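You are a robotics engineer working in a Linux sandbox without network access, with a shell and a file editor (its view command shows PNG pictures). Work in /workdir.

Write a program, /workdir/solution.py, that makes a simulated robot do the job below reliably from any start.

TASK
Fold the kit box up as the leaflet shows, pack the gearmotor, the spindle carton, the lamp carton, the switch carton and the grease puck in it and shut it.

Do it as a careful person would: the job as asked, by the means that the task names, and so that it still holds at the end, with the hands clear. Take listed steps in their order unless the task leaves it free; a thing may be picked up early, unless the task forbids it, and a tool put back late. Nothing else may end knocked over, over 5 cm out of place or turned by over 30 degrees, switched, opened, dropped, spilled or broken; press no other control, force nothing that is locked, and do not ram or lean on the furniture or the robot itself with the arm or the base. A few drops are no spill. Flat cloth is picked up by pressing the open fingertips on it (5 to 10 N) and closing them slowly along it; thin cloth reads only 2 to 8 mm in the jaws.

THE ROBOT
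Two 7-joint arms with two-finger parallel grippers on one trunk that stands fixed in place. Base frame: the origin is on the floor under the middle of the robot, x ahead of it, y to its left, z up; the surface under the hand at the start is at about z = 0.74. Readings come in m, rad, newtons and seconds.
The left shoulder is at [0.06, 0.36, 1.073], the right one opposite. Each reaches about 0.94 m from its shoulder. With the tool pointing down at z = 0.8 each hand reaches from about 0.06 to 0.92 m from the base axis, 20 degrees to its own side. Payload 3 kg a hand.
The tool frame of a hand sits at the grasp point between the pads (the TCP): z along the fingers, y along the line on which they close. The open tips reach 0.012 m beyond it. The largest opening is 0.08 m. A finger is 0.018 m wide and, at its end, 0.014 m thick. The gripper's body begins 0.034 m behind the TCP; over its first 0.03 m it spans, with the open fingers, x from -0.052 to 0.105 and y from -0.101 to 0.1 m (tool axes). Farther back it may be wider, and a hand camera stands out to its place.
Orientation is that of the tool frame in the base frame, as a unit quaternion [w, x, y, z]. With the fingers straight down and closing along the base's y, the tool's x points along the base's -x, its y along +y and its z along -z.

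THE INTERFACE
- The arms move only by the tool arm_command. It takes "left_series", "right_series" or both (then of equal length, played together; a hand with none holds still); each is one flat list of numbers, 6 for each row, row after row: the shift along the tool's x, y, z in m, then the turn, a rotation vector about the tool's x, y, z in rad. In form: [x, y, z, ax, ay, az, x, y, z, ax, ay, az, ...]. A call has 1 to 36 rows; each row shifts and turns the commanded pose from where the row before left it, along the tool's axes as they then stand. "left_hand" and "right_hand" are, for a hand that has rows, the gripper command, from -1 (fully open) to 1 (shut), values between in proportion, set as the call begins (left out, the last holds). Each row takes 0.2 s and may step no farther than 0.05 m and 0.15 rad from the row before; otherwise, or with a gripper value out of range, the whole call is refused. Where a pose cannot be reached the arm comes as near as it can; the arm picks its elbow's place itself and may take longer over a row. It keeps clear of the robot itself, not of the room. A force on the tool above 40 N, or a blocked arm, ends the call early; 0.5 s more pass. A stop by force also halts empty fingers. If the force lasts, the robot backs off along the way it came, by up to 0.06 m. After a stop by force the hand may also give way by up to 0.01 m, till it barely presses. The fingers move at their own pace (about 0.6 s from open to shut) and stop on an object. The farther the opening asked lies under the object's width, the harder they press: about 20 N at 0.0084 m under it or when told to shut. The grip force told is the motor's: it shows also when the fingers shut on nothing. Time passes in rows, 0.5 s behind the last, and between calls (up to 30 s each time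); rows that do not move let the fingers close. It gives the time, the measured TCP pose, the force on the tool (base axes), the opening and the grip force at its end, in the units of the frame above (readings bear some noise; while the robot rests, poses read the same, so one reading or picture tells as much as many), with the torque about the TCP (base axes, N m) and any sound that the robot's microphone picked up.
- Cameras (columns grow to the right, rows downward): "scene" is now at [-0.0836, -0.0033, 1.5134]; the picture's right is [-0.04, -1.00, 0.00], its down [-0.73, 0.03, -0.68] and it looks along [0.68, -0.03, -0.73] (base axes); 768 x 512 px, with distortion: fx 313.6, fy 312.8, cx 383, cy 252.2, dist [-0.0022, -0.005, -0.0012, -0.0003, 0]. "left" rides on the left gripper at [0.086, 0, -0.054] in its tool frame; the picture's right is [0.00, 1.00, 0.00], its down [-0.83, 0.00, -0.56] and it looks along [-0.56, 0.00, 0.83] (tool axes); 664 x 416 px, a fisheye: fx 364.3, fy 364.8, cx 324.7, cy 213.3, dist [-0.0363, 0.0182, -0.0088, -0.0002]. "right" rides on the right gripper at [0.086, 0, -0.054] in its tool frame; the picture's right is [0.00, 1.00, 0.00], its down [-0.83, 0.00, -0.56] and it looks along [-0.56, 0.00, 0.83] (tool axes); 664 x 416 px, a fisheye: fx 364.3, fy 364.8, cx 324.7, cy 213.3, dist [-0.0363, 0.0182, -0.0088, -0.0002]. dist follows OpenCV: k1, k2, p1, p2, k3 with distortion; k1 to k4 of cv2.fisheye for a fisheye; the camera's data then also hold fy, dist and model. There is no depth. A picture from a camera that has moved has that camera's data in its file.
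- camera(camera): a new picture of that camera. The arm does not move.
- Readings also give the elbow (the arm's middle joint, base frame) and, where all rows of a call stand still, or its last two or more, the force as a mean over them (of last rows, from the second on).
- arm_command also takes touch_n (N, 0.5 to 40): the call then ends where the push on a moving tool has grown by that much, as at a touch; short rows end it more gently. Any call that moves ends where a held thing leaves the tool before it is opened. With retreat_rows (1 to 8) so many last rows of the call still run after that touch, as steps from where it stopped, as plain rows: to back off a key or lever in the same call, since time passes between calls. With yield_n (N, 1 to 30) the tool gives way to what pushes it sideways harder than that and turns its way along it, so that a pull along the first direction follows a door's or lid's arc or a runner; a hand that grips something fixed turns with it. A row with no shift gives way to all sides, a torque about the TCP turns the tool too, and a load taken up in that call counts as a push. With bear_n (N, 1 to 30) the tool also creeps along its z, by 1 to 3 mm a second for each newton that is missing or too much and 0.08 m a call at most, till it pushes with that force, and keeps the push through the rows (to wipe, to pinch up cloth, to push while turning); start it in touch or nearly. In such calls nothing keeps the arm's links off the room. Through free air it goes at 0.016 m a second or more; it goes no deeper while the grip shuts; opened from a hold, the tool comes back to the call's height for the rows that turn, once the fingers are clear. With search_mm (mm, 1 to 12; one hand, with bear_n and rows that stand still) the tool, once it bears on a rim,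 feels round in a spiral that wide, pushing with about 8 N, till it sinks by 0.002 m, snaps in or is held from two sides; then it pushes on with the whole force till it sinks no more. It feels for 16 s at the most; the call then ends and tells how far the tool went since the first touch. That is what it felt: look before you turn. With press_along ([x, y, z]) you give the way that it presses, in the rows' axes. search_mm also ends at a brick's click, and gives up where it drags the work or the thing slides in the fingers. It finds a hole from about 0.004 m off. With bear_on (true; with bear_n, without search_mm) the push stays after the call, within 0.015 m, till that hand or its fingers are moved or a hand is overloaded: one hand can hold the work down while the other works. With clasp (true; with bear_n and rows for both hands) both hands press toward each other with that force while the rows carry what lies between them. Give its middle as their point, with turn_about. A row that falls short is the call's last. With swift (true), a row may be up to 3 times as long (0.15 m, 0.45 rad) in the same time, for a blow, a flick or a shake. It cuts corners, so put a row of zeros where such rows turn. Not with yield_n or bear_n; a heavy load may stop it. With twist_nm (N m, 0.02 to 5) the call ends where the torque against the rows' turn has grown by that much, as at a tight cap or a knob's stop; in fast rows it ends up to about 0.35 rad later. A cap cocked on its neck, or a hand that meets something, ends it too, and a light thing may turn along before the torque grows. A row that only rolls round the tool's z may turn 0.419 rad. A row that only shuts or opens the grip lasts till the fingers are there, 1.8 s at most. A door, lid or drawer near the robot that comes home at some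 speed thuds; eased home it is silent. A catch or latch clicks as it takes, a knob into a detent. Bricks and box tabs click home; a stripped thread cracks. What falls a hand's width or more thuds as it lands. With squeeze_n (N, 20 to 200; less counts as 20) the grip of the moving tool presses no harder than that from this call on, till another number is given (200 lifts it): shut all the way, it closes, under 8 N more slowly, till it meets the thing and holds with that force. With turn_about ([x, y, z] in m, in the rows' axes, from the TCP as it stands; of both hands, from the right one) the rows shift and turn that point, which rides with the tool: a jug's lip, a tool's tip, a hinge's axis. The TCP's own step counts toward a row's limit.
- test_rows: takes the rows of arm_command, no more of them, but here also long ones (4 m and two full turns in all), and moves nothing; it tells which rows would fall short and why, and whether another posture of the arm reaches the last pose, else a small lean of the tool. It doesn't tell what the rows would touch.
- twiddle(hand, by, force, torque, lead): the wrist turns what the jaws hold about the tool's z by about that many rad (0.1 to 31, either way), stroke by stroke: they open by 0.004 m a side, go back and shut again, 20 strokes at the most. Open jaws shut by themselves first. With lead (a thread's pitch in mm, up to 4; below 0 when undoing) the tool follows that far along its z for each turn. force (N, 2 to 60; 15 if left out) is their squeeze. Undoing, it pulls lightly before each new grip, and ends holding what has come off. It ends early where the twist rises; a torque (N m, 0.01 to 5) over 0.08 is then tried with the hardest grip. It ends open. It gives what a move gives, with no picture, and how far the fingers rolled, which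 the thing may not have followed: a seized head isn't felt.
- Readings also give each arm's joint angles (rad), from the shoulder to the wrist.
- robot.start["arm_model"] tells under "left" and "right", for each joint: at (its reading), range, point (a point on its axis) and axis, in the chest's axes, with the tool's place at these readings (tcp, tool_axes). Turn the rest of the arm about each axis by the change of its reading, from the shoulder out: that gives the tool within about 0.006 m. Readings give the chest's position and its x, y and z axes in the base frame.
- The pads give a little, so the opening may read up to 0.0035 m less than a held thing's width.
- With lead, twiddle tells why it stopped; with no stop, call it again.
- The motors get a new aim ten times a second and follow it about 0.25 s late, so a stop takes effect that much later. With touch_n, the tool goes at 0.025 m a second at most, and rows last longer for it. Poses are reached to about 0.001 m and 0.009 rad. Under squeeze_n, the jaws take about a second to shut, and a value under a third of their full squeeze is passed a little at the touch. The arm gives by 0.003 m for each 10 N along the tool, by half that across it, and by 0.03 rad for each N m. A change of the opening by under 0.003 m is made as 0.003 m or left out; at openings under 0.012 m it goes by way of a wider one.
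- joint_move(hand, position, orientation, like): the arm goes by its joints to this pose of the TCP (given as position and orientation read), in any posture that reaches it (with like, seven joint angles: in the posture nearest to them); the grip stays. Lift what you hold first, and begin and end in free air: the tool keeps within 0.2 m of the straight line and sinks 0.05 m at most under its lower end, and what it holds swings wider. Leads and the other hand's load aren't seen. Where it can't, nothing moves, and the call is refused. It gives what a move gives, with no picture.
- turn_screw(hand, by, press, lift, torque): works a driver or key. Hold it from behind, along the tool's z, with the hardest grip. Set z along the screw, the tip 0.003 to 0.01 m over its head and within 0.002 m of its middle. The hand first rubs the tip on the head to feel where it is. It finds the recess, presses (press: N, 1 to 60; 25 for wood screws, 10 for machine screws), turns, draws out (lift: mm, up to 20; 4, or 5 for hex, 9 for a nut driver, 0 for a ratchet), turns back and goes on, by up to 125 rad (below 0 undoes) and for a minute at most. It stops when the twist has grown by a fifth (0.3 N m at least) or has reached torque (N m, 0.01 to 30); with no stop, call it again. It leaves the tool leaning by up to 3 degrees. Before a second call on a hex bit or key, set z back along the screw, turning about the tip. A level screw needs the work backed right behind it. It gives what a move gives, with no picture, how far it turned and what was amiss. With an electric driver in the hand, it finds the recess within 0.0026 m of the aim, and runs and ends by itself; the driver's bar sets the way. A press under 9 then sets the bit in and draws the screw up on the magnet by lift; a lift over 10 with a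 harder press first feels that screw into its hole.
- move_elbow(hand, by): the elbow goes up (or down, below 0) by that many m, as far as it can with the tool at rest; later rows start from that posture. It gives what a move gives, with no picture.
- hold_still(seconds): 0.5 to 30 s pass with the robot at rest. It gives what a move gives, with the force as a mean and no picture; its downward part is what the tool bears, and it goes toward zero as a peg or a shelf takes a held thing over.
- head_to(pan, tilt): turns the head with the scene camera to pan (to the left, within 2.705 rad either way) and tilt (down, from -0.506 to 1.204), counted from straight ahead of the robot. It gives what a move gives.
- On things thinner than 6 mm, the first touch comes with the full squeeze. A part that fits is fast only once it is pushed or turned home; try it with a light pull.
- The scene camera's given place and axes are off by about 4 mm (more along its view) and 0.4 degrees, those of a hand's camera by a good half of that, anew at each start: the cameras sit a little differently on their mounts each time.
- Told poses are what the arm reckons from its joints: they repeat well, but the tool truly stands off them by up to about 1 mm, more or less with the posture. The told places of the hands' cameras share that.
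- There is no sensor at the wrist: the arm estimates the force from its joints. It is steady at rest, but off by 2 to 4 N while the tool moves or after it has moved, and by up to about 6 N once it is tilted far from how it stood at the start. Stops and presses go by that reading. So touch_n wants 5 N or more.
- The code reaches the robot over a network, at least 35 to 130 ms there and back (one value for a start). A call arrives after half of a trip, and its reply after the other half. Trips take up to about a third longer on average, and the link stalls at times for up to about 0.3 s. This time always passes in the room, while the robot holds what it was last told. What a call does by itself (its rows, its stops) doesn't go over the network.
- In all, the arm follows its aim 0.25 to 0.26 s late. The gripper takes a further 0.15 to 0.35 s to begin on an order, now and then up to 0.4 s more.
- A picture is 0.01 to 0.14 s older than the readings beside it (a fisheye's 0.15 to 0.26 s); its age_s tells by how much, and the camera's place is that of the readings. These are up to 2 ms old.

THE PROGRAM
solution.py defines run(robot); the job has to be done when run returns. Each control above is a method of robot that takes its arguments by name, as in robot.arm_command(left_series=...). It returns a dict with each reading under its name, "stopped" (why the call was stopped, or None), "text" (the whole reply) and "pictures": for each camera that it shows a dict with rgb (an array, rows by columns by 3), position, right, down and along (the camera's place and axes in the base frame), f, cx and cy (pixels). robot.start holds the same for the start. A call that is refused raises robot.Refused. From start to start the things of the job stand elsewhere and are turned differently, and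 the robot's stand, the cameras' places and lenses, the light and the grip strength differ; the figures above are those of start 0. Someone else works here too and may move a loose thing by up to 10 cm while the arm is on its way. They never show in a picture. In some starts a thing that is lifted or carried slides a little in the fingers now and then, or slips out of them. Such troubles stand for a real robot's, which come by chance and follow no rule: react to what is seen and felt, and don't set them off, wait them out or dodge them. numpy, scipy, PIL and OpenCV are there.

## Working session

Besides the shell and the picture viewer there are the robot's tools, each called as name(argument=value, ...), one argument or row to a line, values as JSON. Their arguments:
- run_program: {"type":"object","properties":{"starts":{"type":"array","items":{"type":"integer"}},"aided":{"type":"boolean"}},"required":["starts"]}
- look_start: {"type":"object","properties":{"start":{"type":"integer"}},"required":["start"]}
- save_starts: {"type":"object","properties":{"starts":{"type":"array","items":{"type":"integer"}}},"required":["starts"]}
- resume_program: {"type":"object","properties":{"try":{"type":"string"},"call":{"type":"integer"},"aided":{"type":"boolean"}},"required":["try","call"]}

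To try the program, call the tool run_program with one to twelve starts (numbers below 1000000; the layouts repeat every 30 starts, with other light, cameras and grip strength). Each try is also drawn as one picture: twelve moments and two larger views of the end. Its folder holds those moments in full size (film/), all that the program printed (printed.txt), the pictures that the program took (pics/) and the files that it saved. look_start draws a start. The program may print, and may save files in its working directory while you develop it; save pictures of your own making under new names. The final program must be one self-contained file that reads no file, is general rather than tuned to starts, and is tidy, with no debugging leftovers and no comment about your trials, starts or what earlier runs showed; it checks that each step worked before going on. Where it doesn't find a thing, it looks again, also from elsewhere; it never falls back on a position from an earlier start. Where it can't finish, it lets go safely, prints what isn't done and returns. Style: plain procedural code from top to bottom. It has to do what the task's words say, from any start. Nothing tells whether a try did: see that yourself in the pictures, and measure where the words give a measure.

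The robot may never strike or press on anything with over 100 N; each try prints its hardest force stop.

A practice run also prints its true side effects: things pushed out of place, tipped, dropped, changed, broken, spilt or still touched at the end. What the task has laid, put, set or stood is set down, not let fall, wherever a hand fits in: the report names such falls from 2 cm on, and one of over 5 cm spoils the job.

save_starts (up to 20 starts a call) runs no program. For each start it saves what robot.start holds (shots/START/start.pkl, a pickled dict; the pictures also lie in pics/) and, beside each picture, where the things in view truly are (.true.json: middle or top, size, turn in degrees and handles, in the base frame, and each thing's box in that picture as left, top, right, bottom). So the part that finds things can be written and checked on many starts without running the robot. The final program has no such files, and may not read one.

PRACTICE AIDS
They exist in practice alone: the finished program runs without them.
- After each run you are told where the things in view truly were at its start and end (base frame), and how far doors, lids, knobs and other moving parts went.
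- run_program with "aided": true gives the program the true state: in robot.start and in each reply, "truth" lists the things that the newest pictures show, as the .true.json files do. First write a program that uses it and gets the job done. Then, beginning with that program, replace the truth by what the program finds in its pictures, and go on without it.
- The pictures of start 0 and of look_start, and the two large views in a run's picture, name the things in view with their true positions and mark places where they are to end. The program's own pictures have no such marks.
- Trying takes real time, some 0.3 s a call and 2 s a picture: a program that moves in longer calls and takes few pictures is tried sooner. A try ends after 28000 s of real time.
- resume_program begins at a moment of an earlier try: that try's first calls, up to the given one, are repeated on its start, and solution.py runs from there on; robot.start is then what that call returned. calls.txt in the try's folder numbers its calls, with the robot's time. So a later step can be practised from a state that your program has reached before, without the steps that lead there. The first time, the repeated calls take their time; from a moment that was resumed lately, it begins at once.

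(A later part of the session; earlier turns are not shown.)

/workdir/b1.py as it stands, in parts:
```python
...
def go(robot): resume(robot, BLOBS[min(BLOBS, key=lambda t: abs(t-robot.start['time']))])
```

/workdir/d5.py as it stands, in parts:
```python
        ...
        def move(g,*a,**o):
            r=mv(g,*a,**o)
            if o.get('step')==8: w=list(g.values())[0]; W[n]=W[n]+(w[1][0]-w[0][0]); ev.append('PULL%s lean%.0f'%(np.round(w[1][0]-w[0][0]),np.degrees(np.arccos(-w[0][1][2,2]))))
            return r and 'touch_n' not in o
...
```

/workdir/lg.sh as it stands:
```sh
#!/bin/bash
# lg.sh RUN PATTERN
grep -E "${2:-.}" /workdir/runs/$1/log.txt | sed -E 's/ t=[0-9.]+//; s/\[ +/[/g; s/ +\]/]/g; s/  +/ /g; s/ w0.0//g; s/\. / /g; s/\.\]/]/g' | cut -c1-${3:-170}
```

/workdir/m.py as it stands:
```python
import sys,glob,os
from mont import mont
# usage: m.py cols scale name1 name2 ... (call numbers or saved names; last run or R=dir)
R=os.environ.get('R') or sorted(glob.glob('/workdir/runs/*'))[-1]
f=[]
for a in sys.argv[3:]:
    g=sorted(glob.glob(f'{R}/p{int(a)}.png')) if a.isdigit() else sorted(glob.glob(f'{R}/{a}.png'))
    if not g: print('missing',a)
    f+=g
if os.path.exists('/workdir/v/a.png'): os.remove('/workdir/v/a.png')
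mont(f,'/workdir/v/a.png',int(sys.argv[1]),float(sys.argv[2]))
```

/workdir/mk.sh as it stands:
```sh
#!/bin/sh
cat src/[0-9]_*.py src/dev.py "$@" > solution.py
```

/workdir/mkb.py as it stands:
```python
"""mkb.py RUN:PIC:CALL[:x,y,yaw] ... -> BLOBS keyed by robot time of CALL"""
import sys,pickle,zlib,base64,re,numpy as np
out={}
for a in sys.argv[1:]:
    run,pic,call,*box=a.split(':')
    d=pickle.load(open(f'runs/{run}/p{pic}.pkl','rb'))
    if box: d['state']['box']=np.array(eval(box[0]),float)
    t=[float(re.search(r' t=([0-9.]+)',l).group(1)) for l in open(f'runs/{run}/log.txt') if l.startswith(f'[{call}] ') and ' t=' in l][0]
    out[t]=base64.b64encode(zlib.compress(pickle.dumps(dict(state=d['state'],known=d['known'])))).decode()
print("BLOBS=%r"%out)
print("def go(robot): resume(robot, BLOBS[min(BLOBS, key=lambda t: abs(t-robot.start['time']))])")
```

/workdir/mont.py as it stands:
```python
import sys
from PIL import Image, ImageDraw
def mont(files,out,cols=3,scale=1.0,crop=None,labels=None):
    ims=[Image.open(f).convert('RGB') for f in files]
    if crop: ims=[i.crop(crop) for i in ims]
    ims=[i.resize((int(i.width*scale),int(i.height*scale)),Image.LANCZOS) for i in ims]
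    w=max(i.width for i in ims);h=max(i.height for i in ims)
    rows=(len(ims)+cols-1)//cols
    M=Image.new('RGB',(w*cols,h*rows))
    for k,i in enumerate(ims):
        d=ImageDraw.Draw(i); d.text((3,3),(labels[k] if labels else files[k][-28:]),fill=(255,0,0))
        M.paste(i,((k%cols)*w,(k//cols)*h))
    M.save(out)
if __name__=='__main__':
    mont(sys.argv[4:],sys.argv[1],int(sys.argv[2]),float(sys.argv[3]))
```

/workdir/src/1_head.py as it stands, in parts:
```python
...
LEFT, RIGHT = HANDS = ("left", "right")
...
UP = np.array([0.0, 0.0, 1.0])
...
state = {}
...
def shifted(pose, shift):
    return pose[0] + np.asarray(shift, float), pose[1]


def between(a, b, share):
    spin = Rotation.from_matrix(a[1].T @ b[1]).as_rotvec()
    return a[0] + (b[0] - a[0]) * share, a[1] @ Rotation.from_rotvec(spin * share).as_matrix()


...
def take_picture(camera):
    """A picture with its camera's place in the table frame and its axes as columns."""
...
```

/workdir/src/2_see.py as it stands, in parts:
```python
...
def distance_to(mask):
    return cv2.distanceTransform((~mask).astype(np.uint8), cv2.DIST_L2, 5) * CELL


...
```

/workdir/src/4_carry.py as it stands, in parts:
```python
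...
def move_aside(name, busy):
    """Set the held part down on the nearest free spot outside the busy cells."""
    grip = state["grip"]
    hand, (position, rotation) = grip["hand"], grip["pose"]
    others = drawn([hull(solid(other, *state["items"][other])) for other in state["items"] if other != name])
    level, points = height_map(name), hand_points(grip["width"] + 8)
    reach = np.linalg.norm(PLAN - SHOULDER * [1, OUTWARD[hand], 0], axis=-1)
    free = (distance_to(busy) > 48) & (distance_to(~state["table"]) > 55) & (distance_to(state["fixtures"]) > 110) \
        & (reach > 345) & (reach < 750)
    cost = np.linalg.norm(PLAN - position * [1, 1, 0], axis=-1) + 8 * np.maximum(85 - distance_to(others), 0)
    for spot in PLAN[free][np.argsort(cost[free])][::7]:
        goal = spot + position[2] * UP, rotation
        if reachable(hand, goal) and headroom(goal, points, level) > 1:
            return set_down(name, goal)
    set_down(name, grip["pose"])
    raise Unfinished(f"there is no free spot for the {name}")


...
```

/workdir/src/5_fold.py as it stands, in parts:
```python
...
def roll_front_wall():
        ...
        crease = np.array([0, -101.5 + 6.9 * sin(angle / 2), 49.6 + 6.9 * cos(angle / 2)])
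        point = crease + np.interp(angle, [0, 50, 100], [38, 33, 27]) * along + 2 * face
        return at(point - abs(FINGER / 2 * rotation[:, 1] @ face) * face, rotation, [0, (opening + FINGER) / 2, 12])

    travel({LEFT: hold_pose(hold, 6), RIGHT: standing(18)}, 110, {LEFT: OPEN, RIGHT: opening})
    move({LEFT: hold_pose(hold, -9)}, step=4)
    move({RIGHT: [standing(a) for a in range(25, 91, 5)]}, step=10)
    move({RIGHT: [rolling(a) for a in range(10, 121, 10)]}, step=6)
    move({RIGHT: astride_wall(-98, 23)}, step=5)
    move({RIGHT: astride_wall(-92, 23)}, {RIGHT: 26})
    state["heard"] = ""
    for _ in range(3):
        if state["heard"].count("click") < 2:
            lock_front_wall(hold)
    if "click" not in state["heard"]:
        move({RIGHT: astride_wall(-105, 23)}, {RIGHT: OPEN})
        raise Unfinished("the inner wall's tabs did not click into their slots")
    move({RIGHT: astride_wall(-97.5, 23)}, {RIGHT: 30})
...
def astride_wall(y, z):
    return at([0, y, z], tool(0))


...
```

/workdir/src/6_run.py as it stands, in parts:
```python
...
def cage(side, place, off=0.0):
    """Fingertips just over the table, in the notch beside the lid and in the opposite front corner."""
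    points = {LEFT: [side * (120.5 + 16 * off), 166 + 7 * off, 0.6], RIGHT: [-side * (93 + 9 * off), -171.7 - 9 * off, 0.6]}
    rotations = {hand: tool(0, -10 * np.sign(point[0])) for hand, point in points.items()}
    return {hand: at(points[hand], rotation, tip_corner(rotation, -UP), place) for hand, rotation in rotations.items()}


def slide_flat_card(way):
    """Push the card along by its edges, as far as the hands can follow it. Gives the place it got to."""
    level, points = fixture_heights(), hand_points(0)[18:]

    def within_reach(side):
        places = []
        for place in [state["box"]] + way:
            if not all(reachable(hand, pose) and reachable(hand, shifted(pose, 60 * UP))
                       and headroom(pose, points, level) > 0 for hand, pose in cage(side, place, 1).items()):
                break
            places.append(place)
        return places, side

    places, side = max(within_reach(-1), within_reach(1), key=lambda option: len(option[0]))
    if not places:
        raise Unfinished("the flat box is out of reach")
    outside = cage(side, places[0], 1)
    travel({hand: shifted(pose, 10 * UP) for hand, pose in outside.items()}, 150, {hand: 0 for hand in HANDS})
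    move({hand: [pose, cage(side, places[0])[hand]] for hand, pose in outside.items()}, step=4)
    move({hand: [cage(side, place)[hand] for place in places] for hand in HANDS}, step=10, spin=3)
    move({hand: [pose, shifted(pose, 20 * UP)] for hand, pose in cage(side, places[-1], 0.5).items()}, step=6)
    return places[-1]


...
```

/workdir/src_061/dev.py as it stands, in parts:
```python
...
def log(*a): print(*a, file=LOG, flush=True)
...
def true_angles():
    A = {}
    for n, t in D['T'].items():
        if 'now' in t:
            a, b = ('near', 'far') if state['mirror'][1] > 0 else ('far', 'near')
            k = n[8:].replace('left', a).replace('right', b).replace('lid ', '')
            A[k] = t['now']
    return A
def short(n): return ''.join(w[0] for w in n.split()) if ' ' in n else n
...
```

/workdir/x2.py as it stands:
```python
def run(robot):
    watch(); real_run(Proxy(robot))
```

```bash
cd /workdir && for s in 68 72 73 75 79 80 81; do echo "== $s"; ./lg.sh 068_start$s 'STOP|NOT|BIG|TIPPED|REFUSED|reach|thud' 400 | grep -v 'passed its limit at 40 N' | sed -E 's/l:\[[^]]*\] F\[[^]]*\] //; s/stopped in //; s/the force on the tool passed its limit//; s/\(the readings.*//' | cut -c1-150; done
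```

```text
== 68
[269] set_down:903 r:[38.1 53.6 27.7] F[-1 0 1] w53.2 g9 STOP row 9 (right hand): the force on the tool changed by as much as was asked; the commanded
[317] set_down:903 r:[-48.7 -40.7 22.2] F[-1 1 2] w33.6 g12 STOP row 9 (right hand): the force on the tool changed by as much as was asked; the comman
== 72
PART lamp c right True miss 0.9 [625.7 -420.1 22.2] err [51.7 13.9 -1.8] BIG
NOT IN PLACE lamp carton
NOT IN PLACE spindle carton
[267] pick_up:871 r:[288.4 -196.4 110.7] F[-2 0 -2] w79.2 right hand out of reach, approached as far as the arm can: row 10 (row 10: the arm is stretc
PART lamp c scene True miss 1.9 [661.6 -154.3 -81.7] err [9.6 -2.3 7.3] BIG
== 73
[17] set_down:903 w48.8 g36 STOP row 4 (left hand): the force on the tool changed by as much as was asked; the commanded p 
[54] set_down:903 r:[-259.3 -206.8 18.8] F[-1 -1 0] w33.6 g15 STOP row 4 (right hand): the force on the tool changed by as much as was asked; the comm
[161] roll_front_wall:1188 r:[3 -95 55.4] F[1 1 3] w44.1 STOP row 5 (right hand):  at 48 N 
[268] set_down:903 w48.8 g36 STOP row 9 (left hand): the force on the tool changed by as much as was asked; the commanded p 
[322] set_down:903 r:[-50.5 -39.1 21.8] F[-1 0 1] w33.6 g19 STOP row 9 (right hand): the force on the tool changed by as much as was asked; the comman
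== 75
[16] set_down:903 r:[224.9 -354.4 22.4] F[0 -1 2] w31.7 g8 STOP row 4 (right hand): the force on the tool changed by as much as was asked; the command
[41] set_down:903 w49.0 g16 STOP row 4 (left hand): the force on the tool changed by as much as was asked; the commanded p 
[150] roll_front_wall:1188 r:[2.4 -96.1 57] F[0 0 5] w44.3 STOP row 4 (right hand):  at 47 N 
[276] carry:784 r:[38.9 54.6 99.4] F[2 0 0] w50.4 STOP row 23 (right hand): the held thing left the tool; the commanded pose is now the measured 
[294] set_down:903 r:[48.4 -42.4 24.5] F[1 -1 1] w31.7 g8 STOP row 9 (right hand): the force on the tool changed by as much as was asked; the commande
== 79
[30] set_down:903 r:[62.8 -417.6 24.3] F[3 0 -1] w53.4 g7 STOP row 4 (right hand): the force on the tool changed by as much as was asked; the commande
[55] set_down:903 w49.0 g15 STOP row 4 (left hand): the force on the tool changed by as much as was asked; the commanded p 
[331] set_down:903 w49.0 g15 STOP row 9 (left hand): the force on the tool changed by as much as was asked; the commanded p 
[385] set_down:903 r:[-51.5 -39.6 22.5] F[2 -2 0] w33.8 g8 STOP row 9 (right hand): the force on the tool changed by as much as was asked; the command
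[404] set_down:903 w40.7 g12 STOP row 9 (left hand): the force on the tool changed by as much as was asked; the commanded p 
== 80
[13] pick_up:881 w66.0 STOP row 6 (left hand): the force on the tool changed by as much as was asked; the commanded p 
[65] set_down:903 w49.0 g16 STOP row 4 (left hand): the force on the tool changed by as much as was asked; the commanded p 
[310] set_down:903 r:[39.9 52.9 26.3] F[0 -2 0] w53.3 g8 STOP row 6 (right hand): the force on the tool changed by as much as was asked; the commanded
[350] set_down:903 r:[-50.8 -39.6 21.3] F[0 2 -1] w33.7 g11 STOP row 9 (right hand): the force on the tool changed by as much as was asked; the comman
== 81
PART grease left True miss 0.2 [531.6 453.8 -12.4] err [-30.4 7.8 0] BIG
NOT IN PLACE grease puck
[69] set_down:903 w49.0 g24 STOP row 4 (left hand): the force on the tool changed by as much as was asked; the commanded p 
[190] roll_front_wall:1188 r:[1.4 -96.8 55.5] F[2 0 4] w44.2 STOP row 4 (right hand):  at 46 N 
[287] set_down:903 w49.0 g24 STOP row 9 (left hand): the force on the tool changed by as much as was asked; the commanded p 
[360] set_down:903 w40.0 g22 STOP row 8 (left hand): the force on the tool changed by as much as was asked; the commanded p 
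```

```bash
cd /workdir && ./lg.sh 068_start75 '.' 170 | sed -n '/^\[272\]/,/^\[288\]/p' | grep -v ' pic '; echo; ./lg.sh 068_start79 'STOP.*40 N|BOX' 110 | sed -E 's/F\[[^]]*\] //g' ; ./lg.sh 068_start73 'fw=|roll_' 100 | head -8;  ls runs/068_start73/p15*.pkl
```

```text
[272] pick_up:880 r:[205.1 -304.5 69.8] F[1 -1 0] w78.2 
[273] pick_up:881 r:[204.9 -305.3 24.3] F[0 0 2] w78.2 
[275] pick_up:882 r:[204.9 -305.2 24.5] F[0 0 2] w53.3 g8 
[276] carry:784 r:[38.9 54.6 99.4] F[2 0 0] w50.4 STOP stopped in row 23 (right hand): the held thing left the tool; the commanded pose is now the measured 
[277] set_down:908 r:[38.9 54.6 99.3] F[2 0 0] w62.4 
[278] set_down:911 r:[38.5 54.3 174.1] F[0 0 0] w62.4 
PART spindl right True miss 2.4 [639.7 -52.9 0.6] err [-0.3 3.1 0.6]
[280] inspect:1355 l:[-2.7 341.8 234.8] F[1 -2 -1] w80.0 r:[-2.3 -168.5 234.7] F[1 -1 0] w62.4 
[281] inspect:1355 l:[-2.8 341.7 234.6] F[1 -2 -1] w80.0 r:[-2.2 -168.4 234.7] F[1 -1 0] w80.0 
BOX q0.76 [601.7 -111.6 -0] err [-1.3 0.4 -0] 
[285] park:813 l:[-152.7 531.7 349.4] F[1 -2 0] w80.0 
[286] pick_up:871 r:[83.4 -299.9 97] F[1 -1 0] w56.0 
PART lamp c right True miss 0.7 [684.6 -410.9 196.3] err [0.6 1.1 0.3]
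[288] pick_up:880 r:[83.1 -299.1 67.6] F[1 0 2] w56.0 

[61] slide_flat_card:1398 l:[-133.9 162.5 14.7] r:[106.6 -172.1 14.7] w9.0 STOP stopped i
[62] slide_flat_card:1398 l:[-144.1 152.4 14.3] r:[117.9 -161.4 14.5] STOP stopped in row
[63] slide_flat_card:1398 l:[-148.8 143.1 14.1] r:[130 -155.9 14.3] STOP stopped in row 4
[64] slide_flat_card:1398 l:[-151.4 141.7 13.8] r:[129.3 -155.6 14.3] STOP stopped in row 
[65] slide_flat_card:1399 l:[-145.9 25.9 14.5] r:[199.1 -206.1 14.3] STOP stopped in row 2
BOX q0.90 [564.2 -104.7 1.4] err [1.2 -0.7 0.4] 
[98] fold_panel:1054 r:[148.2 -6 33.8] STOP stopped in row 7 (left hand): the force on the tool pas
BOX q0.99 [560.2 -109.6 0.6] err [-0.8 -0.6 -0.4] fs=84/84 ffe=-10/-12 fbe=-12/-12
[120] fold_panel:1039 l:[-148.3 6.7 15.4] STOP stopped in row 3 (right hand): the force on the tool 
BOX q0.96 [561.2 -109.6 0.1] err [-0.8 -0.6 0.1] ns=83/83 nfe=-10/-11 nbe=-10/-12
BOX q0.97 [565.1 -112.3 -0.3] err [-0.9 -0.3 -0.3] fs=76/76 ns=70/69 fbe=89/89 nbe=88/88
[160] sweep_ear:1109 r:[66.9 -102.7 42.1] STOP stopped in row 22 (left hand): the force on the tool p
BOX q0.95 [565.9 -108.4 -0.1] err [-0.1 -0.4 -0.1] fs=84/84 ns=83/83 ffe=81/81 nfe=88/87
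BOX q0.95 [566.6 -108 -0.1] err [-0.4 -1 -0.1] fw=0/0
BOX q0.94 [568.2 -107.4 -0] err [0.2 -1.4 -0] fw=22/23
BOX q0.91 [568.6 -108 -0.1] err [-1.4 -1 -0.1] fs=88/89 ns=90/89
BOX q0.88 [568.4 -105.6 0.3] err [-1.6 -0.6 0.3] fw=98/98
BOX q0.83 [575.3 -107 1.4] err [-1.7 -1 -0.6] nw=98/97
BOX q0.82 [560.2 -109.6 0] err [-1.8 -0.6 0] 
BOX q0.78 [565.1 -111.8 0.8] err [-0.9 -1.8 -0.2] flap=64/65
BOX q0.79 [567.1 -112 0.7] err [-1.9 -2 -0.3] bw=30/91 lid=-3/0
BOX q0.75 [566.9 -111.5 0.7] err [-2.1 -1.5 -0.3] 
BOX q0.75 [567 -111.7 0.7] err [-2 -1.7 -0.3] 
BOX q0.78 [567.2 -111.4 0.7] err [-1.8 -1.4 -0.3] 
BOX q0.75 [567 -111.5 0.8] err [-2 -1.5 -0.2] 
BOX q0.75 [567 -111.7 0.7] err [-2 -1.7 -0.3] 
BOX q0.64 [565.6 -112 1.2] err [1.6 -1 0.2] bw=87/88 lid=90/94
[154] pic scene TRUE wt=11 fw=24
BOX q0.91 [605.9 -108.6 -2.6] err [-0.1 -0.6 -0.6] fw=22/24
[157] roll_front_wall:1184 l:[-7.1 164.2 22.8] F[0 0 0] w80.0 r:[0.4 -232.4 27.4] F[0 0 0] w43.9 
[158] roll_front_wall:1185 l:[-6.8 164.1 16.3] F[-7 0 19] w80.0 
[159] roll_front_wall:1186 r:[-0.2 -137.4 97.6] F[0 -3 0] w43.8 
[160] roll_front_wall:1187 r:[0.2 -98.7 55.1] F[-4 2 8] w44.2 
[161] roll_front_wall:1188 r:[3 -95 55.4] F[1 1 3] w44.1 STOP stopped in row 5 (right hand): the for
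[162] roll_front_wall:1188 l:[-5.1 164.2 16] F[-2 0 22] w80.0 r:[-1.1 -98.7 22.5] F[0 1 2] w44.2 
runs/068_start73/p154.pkl
runs/068_start73/p155.pkl
runs/068_start73/p156.pkl
```

```bash
cd /workdir && python3 mkb.py 068_start73:156:160:605.9,-108.6,-2.6 > b1.py; cat > x3.py <<'E'
def pk(cams=('scene','right')):
    for c in cams: take_picture(c)
    A=true_angles(); log('   ', {short(k): round(A[k],1) for k in A if 'front' in k or 'side' in k or k in ('wall top','inner wall')})
def run(robot):
    go(robot); pk()
    a=state['aim'][RIGHT]; b=astride_wall(-98,23)
    for s in (0.15,0.3,0.45,0.6,0.8,1):
        move({RIGHT: between(a,b,s)}, step=3, retries=0); pk()
E
./mk.sh b1.py x3.py
```

```text
(no output)
```

resume_program(
  try="068_start73",
  call=160,
  aided=true,
)

```text
start 73: the program ran to its end; ended at 334 s after 20 calls; force stops 0; side effects: kit box inner is still touched; kit box back is still touched; kit box lid is still touched; picture: runs/069_start73/film.png
truly, at the start (base frame, m): kit box middle [0.666, -0.117, 0.741], turned 24.0 degrees; gearmotor middle [0.585, 0.347, 0.756], turned 139.0 degrees; kit box inside top [0.665, -0.115, 0.743], turned 24.0 degrees; spindle carton middle [0.653, -0.45, 0.757], turned 177.0 degrees; lamp carton middle [0.703, -0.516, 0.756], turned 179.0 degrees; switch carton middle [0.542, -0.384, 0.751], turned 110.0 degrees; grease puck middle [0.73, 0.21, 0.755], turned -46.0 degrees; kit box lid middle [0.565, 0.108, 0.741], turned to 0.0 degrees (shut 90.0, open 0.0); kit box lid flap middle [0.518, 0.214, 0.741], turned to 0.0 degrees (shut 90.0, open 0.0); kit box left lid wing middle [0.463, 0.066, 0.741], turned to 0.0 degrees (shut 90.0, open 0.0); kit box left front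 ear middle [0.608, -0.282, 0.741], turned to -0.0 degrees (shut 90.0, open 0.0); kit box right lid wing middle [0.665, 0.156, 0.741], turned to 0.0 degrees (shut 90.0, open 0.0); kit box back wall middle [0.614, -0.002, 0.741], turned to -0.0 degrees (shut 90.0, open 0.0); kit box left back ear middle [0.505, -0.052, 0.741], turned to 0.0 degrees (shut 90.0, open 0.0); kit box inner wall middle [0.739, -0.281, 0.741], turned to 0.0 degrees (shut 90.0, open 0.0); kit box wall top middle [0.728, -0.257, 0.741], turned to 0.0 degrees (shut 90.0, open 0.0)
truly, at the end (base frame, m): kit box middle [0.607, -0.109, 0.741], turned -2.0 degrees; gearmotor middle [0.585, 0.447, 0.756], turned 139.0 degrees; kit box inside top [0.608, -0.107, 0.743], turned -2.0 degrees; spindle carton middle [0.685, -0.414, 0.757], turned 178.0 degrees; lamp carton middle [0.703, -0.516, 0.756], turned 179.0 degrees; switch carton middle [0.514, -0.412, 0.751], turned 110.0 degrees; grease puck middle [0.773, 0.329, 0.755], turned -47.0 degrees; kit box front wall middle [0.603, -0.211, 0.766], turned to 88.7 degrees (shut 90.0, open 0.0); kit box inner wall middle [0.604, -0.195, 0.767], turned to 59.8 degrees (shut 90.0, open 0.0); kit box wall top middle [0.604, -0.208, 0.789], turned to 97.3 degrees (shut 90.0, open 0.0); kit box back wall middle [0.613, 0.017, 0.741], turned to -0.0 degrees (shut 90.0, open 0.0); kit box left front ear middle [0.536, -0.204, 0.766], turned to 89.5 degrees (shut 90.0, open 0.0); kit box right front ear middle [0.67, -0.21, 0.765], turned to 89.6 degrees (shut 90.0, open 0.0); kit box lid middle [0.617, 0.138, 0.741], turned to 0.0 degrees (shut 90.0, open 0.0); kit box left back ear middle [0.542, -0.008, 0.765], turned to 91.3 degrees (shut 90.0, open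 0.0); kit box right back ear middle [0.681, -0.012, 0.765], turned to 86.6 degrees (shut 90.0, open 0.0)
truly, parts that move: kit box lid turns from 90 (shut) to 0 (open) degrees: 0 at the start, 0 to 0 on the way, 0 at the end; kit box lid flap turns from 90 (shut) to 0 (open) degrees: 0 at the start, 0 to 0 on the way, 0 at the end; kit box left lid wing turns from 90 (shut) to 0 (open) degrees: 0 at the start, 0 to 0.1 on the way, 0.1 at the end; kit box left front ear turns from 90 (shut) to 0 (open) degrees: -0 at the start, -17.8 to 169.3 on the way, 89.5 at the end; kit box right lid wing turns from 90 (shut) to 0 (open) degrees: 0 at the start, 0 to 0.2 on the way, 0.2 at the end; kit box back wall turns from 90 (shut) to 0 (open) degrees: -0 at the start, -0 to 1.2 on the way, -0 at the end; kit box left back ear turns from 90 (shut) to 0 (open) degrees: 0 at the start, -17.7 to 172 on the way, 91.3 at the end; kit box inner wall turns from 90 (shut) to 0 (open) degrees: 0 at the start, 0 to 59.8 on the way, 59.8 at the end
```

```bash
cd /workdir && ./lg.sh 069_start73 '.' 220 | grep -v ' pic '; R=runs/069_start73 python3 m.py 2 0.9 2 8 11 14
```

```text
 {'nfe': 101.3, 'iw': 12.2, 'wt': 91.9, 'ns': 80.8, 'fs': 83.7, 'fw': 88.2, 'ffe': 99.4}
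[3] run:1623 r:[0.4 -98.6 54.4] F[-7 -1 18] w44.2 
 {'nfe': 100.8, 'iw': 13.5, 'wt': 92.0, 'ns': 80.8, 'fs': 83.7, 'fw': 88.2, 'ffe': 99.3}
[6] run:1623 r:[0.7 -98.9 53.9] F[-7 -2 26] w44.2 
 {'nfe': 99.6, 'iw': 17.9, 'wt': 90.8, 'ns': 80.8, 'fs': 83.7, 'fw': 88.2, 'ffe': 98.9}
[9] run:1623 r:[1.5 -98.4 51] F[-6 -2 29] w44.2 
 {'nfe': 89.5, 'iw': 40.0, 'wt': 97.3, 'ns': 80.8, 'fs': 83.7, 'fw': 88.3, 'ffe': 90.0}
[12] run:1623 r:[0.3 -98.5 34.3] F[0 2 5] w44.2 
 {'nfe': 89.5, 'iw': 46.5, 'wt': 97.5, 'ns': 80.8, 'fs': 83.7, 'fw': 88.3, 'ffe': 89.5}
[15] run:1623 r:[0.3 -98.8 27.8] F[0 2 4] w44.2 
 {'nfe': 89.5, 'iw': 53.7, 'wt': 97.5, 'ns': 80.8, 'fs': 83.7, 'fw': 88.5, 'ffe': 89.5}
[18] run:1623 r:[0.3 -98.8 20.3] F[1 1 3] w44.2 
 {'nfe': 89.5, 'iw': 59.8, 'wt': 97.3, 'ns': 80.8, 'fs': 83.7, 'fw': 88.7, 'ffe': 89.6}
```

```bash
cd /workdir && python3 - <<'E'
p='src/5_fold.py'; s=open(p).read()
s=s.replace('''    move({RIGHT: astride_wall(-98, 23)}, step=5)
''','''    move({RIGHT: astride_wall(-98, 23)}, step=1.5, retries=5)
''')
open(p,'w').write(s)
p='src/4_carry.py'; s=open(p).read()
s=s.replace('(distance_to(busy) > 48)','(distance_to(busy) > 56)')
open(p,'w').write(s)
p='src/6_run.py'; s=open(p).read()
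old=s[s.index('    move({hand: [cage(side, place)[hand] for place in places] for hand in HANDS}'):s.index('    return places[-1]\n')]
new='''    if move({hand: [cage(side, place)[hand] for place in places] for hand in HANDS}, step=10, spin=3, retries=6):
        move(cage(side, places[-1], 0.5), step=6)
    move({hand: shifted(state["aim"][hand], 20 * UP) for hand in HANDS}, step=6)
'''
s=s.replace(old,new)
open(p,'w').write(s)
E
cat d5.py | head -60; ls /tmp/lay.pkl
```

```text
"""whole job on the dry robot: python3 d5.py STARTS VERBOSE"""
import sys; from fake import *
import cv2; from PIL import Image
m=load(); L=pickle.load(open('/tmp/lay.pkl','rb')); st=m.state
REST={'far side':84,'near side':84,'far back ear':89,'near back ear':89,'far front ear':89,'near front ear':89,'front wall':90,'wall top':90,'inner wall':90,'far wing':98,'near wing':98,'flap':63,'back wall':27,'lid':2}
HID={'gearmotor':0}
def job(s,v):
    R=Fake(s,v); R.tag=lambda:m.D['tag']; d=L[s]; T=d['T']; mir=1 if m.cos(T['kit box']['yaw'])>0 else -1; W={}; ev=[]
    for n in m.PARTS:
        t=T[n]; W[n]=np.array([t['centre'][0]*1e3,t['centre'][1]*1e3*mir,t['yaw']*mir])
    W0=dict(W); rep=R.reply
    def reply(text=''):
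        r=rep(text+(' click click' if 'lock' in m.D['tag'] else ''))
        for h in H: r[h+'_gripper_force']=10
        if 'name' in m.D and R.w[m.arm(m.D['hand'])]<m.D['w']: r[m.arm(m.D['hand'])+'_width']=(m.D['w']-1.5)/1000
        return r
    R.reply=reply
    def find_box():
        m.rest_at({h:m.parked(h) for h in H},300)
        st['mirror']=np.array([1.,mir,1]); st['aim']={h:m.measured(h) for h in H}
        fl=(lambda a:a) if mir>0 else (lambda a:a[:,::-1])
        b=T['kit box']; st.update(edge=d['edge'],table=fl(d['table']),fixtures=fl(d['fix']).copy(),box=np.array([b['centre'][0]*1e3,b['centre'][1]*1e3*mir,b['yaw'] if mir>0 else m.wrap(180-b['yaw'])])); m.D['b0']=st['box']; m.survey_parts(m.PARTS)
    def find_part(n,p): st['items'][n]=W[n],m.PARTS[n][0]; return st['angles'].get('lid',0)<50
    def measure_box(p,e):
        for h in e: st['angles']=m.bent(h,e[h])
        return 1
    m.is_in_place=lambda *a:True
    def grasps(n,level):
        g=G(n,level)
        if g: m.D.update(name=n,hand=g[0][1],w=g[0][3])
        return g
    def set_down(n,goal):
        g=st['grip']; Rr=goal[1]@g['pose'][1].T; old=W[n]; W[n]=np.r_[goal[0][:2],old[2]+np.degrees(np.arctan2(Rr[1,0],Rr[0,0]))]
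        lean=np.degrees(np.arccos(min(1,-goal[1][2,2])))
        ev.append(f"{n[:3]}{g['hand'][0].upper()}{'' if lean<1 else '/%.0f'%lean}"+('' if abs(goal[0][2]-g['pose'][0][2])>1 else '>%.0f'%np.linalg.norm(W[n][:2]-old[:2]))); 
        if abs(goal[0][2]-g['pose'][0][2])<1: m.D.setdefault('moves',[]).append((n,old,W[n]))
        k=len(R.Q); r=SD(n,goal); ev[-1]+='^%.0f'%max(fk(m.arm(g['hand']),q[H.index(m.arm(g['hand']))])[0][2]*1e3-740 for q in R.Q[k:-5]); return r
    def pull(n):
        k=len(R.Q); SP=m.survey_parts; m.survey_parts=lambda a:0; mv=m.move
        def move(g,*a,**o):
            r=mv(g,*a,**o)
            if o.get('step')==8: w=list(g.values())[0]; W[n]=W[n]+(w[1][0]-w[0][0]); ev.append('PULL%s lean%.0f'%(np.round(w[1][0]-w[0][0]),np.degrees(np.arccos(-w[0][1][2,2]))))
            return r and 'touch_n' not in o
        m.move=move
        try: PN(n)
        finally: m.move=mv; m.survey_parts=SP
        SP([n])
    m.pull_nearer=pull
    m.D['moves']=[]; m.D.pop('name',0)
    m.find_things=find_box; m.find_part=find_part; m.measure_box=measure_box; m.calibrate=lambda:0; m.lay_out=lambda p:p; m.grasps=grasps; m.set_down=set_down
    m.real_run(m.Proxy(R))
    o=R.out; c=np.min([a[2] for a in o],0); e=max(a[3] for a in o)*1e3; Q=np.array(R.Q)
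    box=st['box']; st['box']=m.D['b0']; st['angles']={}; main,front=m.choose_stations(); sweep=m.work_room(m.drag_way(main)+[front],[]); gap=m.distance_to(st['fixtures'])[sweep].min()
    print(s,'x0 %d st %d,%d gap %d'%(st['edge'],main[0],front[1],gap),'aa%d ha%d hh%d tab%d lim%d'%tuple(c[:5]),'ERR%d'%e if e>1 else '','n',R.n,'t',int(R.t),' '.join(ev),flush=True)
    im=np.zeros(sweep.shape+(3,),np.uint8); im[st['table']]=60; im[m.work_room([],[main])]+=30; im[sweep]+=30; im[st['fixtures']]=(200,60,60)
    for n in W0: im[m.drawn([m.hull(m.solid(n,W0[n],m.PARTS[n][0]))])]=(80,160,255)
    for n,a,b in m.D['moves']: im[m.drawn([m.hull(m.solid(n,b,m.PARTS[n][0]))])]=(255,220,60); cv2.line(im,*[tuple(int(k) for k in m.cells(p)) for p in (a,b)],(255,255,255))
    return im[::-1,::-1][70:,30:-30][::2,::2]
PN=m.pull_nearer; G=m.grasps; SD=m.set_down
ims=[job(s,int(sys.argv[2])) for s in eval(sys.argv[1])]
/tmp/lay.pkl
```

```bash
cd /workdir && ./mk.sh x2.py && nproc && (for r in "range(0,8)" "range(8,16)" "range(16,23)" "range(23,30)"; do python3 d5.py "$r" 0 > /tmp/d5_$(echo $r | tr -dc 0-9).txt 2>&1 & done; wait); cat /tmp/d5_08.txt /tmp/d5_816.txt /tmp/d5_1623.txt /tmp/d5_2330.txt | grep -v '^The box is folded' | sed -E 's/\^[0-9]+//g' | cut -c1-170
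```

```text
2
0 x0 381 st 561,-110 gap 32 aa24 ha45 hh11 tab13 lim19  n 335 t 624 greL>103 geaL>83 geaL spiR/12>33 spiR lamR swiR greL
1 x0 327 st 552,-98 gap 47 aa25 ha45 hh10 tab13 lim10  n 344 t 638 swiL>103 greR>73 geaR>25 geaR spiL lamL swiL greR
2 x0 387 st 567,-110 gap 39 aa24 ha45 hh10 tab13 lim20  n 358 t 650 greR>41 lamL>68 spiL>108 swiL>61 geaR/12>13 geaR spiL lamL swiL greR
3 x0 381 st 566,-110 gap 42 aa24 ha45 hh11 tab13 lim20  n 339 t 639 greL>65 spiR>102 geaL>71 geaL spiR lamR swiR greL
4 x0 381 st 566,-110 gap 120 aa24 ha45 hh11 tab13 lim20  n 362 t 663 greL>85 lamR>43 spiR>61 geaL>59 geaL spiR lamR swiR>23 swiR greL
5 x0 477 st 587,-110 gap 111 aa25 ha41 hh11 tab13 lim28  n 336 t 619 spiR>45 geaL spiR lamR/22>87 lamR swiR/22>203 swiR greL
6 x0 279 st 484,-3 gap 19 aa24 ha45 hh11 tab13 lim9  n 378 t 689 greL>140 geaL>223 lamR>58 geaL spiR/12>150 spiR lamR swiR greL
7 x0 381 st 566,-110 gap 18 aa24 ha45 hh11 tab13 lim21  n 342 t 631 swiR>35 spiR>154 lamR>107 geaL spiR lamR swiR greL
8 x0 423 st 593,-110 gap 72 aa25 ha41 hh11 tab13 lim28  n 344 t 646 greL>219 lamR>25 geaL>27 geaL spiR lamR swiR/12>52 swiR greL
9 x0 432 st 602,-110 gap 102 aa21 ha45 hh11 tab13 lim30  n 356 t 657 greL>32 spiR>106 swiR>197 lamR>87 geaL>209 geaL spiR lamR swiR greL
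10 x0 390 st 565,-110 gap 54 aa24 ha45 hh11 tab13 lim20  n 343 t 636 greL>81 spiR>156 lamR>98 geaL spiR lamR swiR greL
11 x0 426 st 596,-110 gap 36 aa24 ha40 hh11 tab13 lim29  n 343 t 643 greL>28 swiR>96 spiR>48 geaL>103 geaL spiR lamR swiR greL
12 x0 435 st 605,-110 gap 90 aa23 ha40 hh11 tab13 lim31  n 334 t 624 lamR>70 swiR>169 geaL spiR/22>234 spiR lamR swiR greL
13 x0 423 st 593,-110 gap 51 aa25 ha41 hh11 tab13 lim29  n 352 t 643 greL>133 geaL>107 spiR>45 swiR>52 geaL spiR lamR swiR greL
14 x0 429 st 599,-110 gap 41 aa24 ha40 hh11 tab13 lim13  n 352 t 651 spiR>65 geaL>71 greL>81 lamR>253 geaL spiR lamR swiR greL
15 x0 429 st 599,-110 gap 48 aa24 ha40 hh11 tab13 lim30  n 349 t 654 lamR>119 swiR>48 geaL>228 geaL spiR/22>281 spiR lamR swiR greL
16 x0 324 st 434,66 gap 30 aa17 ha45 hh11 tab13 lim10  n 373 t 686 greL>53 geaL>45 lamR/12>175 geaL spiR lamR swiR greL
17 x0 474 st 584,-110 gap 87 aa24 ha45 hh11 tab13 lim25  n 364 t 673 greL>298 lamR>85 spiR>353 geaL>145 swiR>39 geaL spiR lamR swiR greL
18 x0 477 st 587,-110 gap 78 aa25 ha41 hh11 tab13 lim17 ERR1 n 336 t 642 spiR>97 geaL>31 geaL spiR PULL[-90.  43.   0.] lean34 lamR/12>190 lamR swiR greL
19 x0 387 st 567,-110 gap 18 aa24 ha45 hh11 tab13 lim20  n 349 t 645 lamR>99 spiR>44 swiR>263 geaL>76 geaL spiR lamR swiR greL
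20 x0 327 st 567,-110 gap 75 aa24 ha45 hh11 tab13 lim13  n 337 t 644 greL>29 swiR>98 geaL>60 geaL spiR lamR swiR greL
21 x0 432 st 602,-110 gap 68 aa21 ha45 hh11 tab13 lim31  n 364 t 676 lamR>134 greL>36 spiR>305 geaL>252 swiR>208 geaL spiR lamR swiR greL
22 x0 432 st 602,-110 gap 111 aa24 ha40 hh11 tab13 lim31  n 336 t 626 greL>161 lamR>100 spiR>167 geaL spiR lamR swiR greL
23 x0 381 st 566,-110 gap 57 aa24 ha45 hh11 tab13 lim20  n 357 t 652 lamR>106 spiR>77 geaL>271 swiR>89 geaL spiR lamR swiR greL
24 x0 324 st 564,-110 gap 81 aa24 ha45 hh11 tab13 lim8  n 342 t 638 greL>95 spiR>80 lamR>233 geaL spiR lamR swiR greL
25 x0 381 st 566,-110 gap 21 aa24 ha45 hh10 tab13 lim20  n 351 t 656 spiL>197 greR>112 geaR>227 lamL>159 geaR spiL lamL swiL greR
26 x0 276 st 496,-20 gap 42 aa17 ha41 hh11 tab13 lim8  n 377 t 705 lamR>156 geaL>190 spiR/12>239 greL/22>241 geaL spiR lamR swiR greL
27 x0 387 st 567,-110 gap 26 aa24 ha45 hh11 tab13 lim20  n 355 t 648 greL>246 geaL>16 lamR>146 swiR>112 geaL spiR lamR swiR greL
28 x0 387 st 562,-110 gap 44 aa24 ha45 hh11 tab13 lim19  n 342 t 636 spiR>137 swiR>26 lamR>128 geaL spiR lamR swiR greL
29 x0 342 st 567,-110 gap 76 aa24 ha45 hh11 tab13 lim9  n 340 t 643 greL>94 swiR>77 geaL>157 geaL spiR lamR swiR greL
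```

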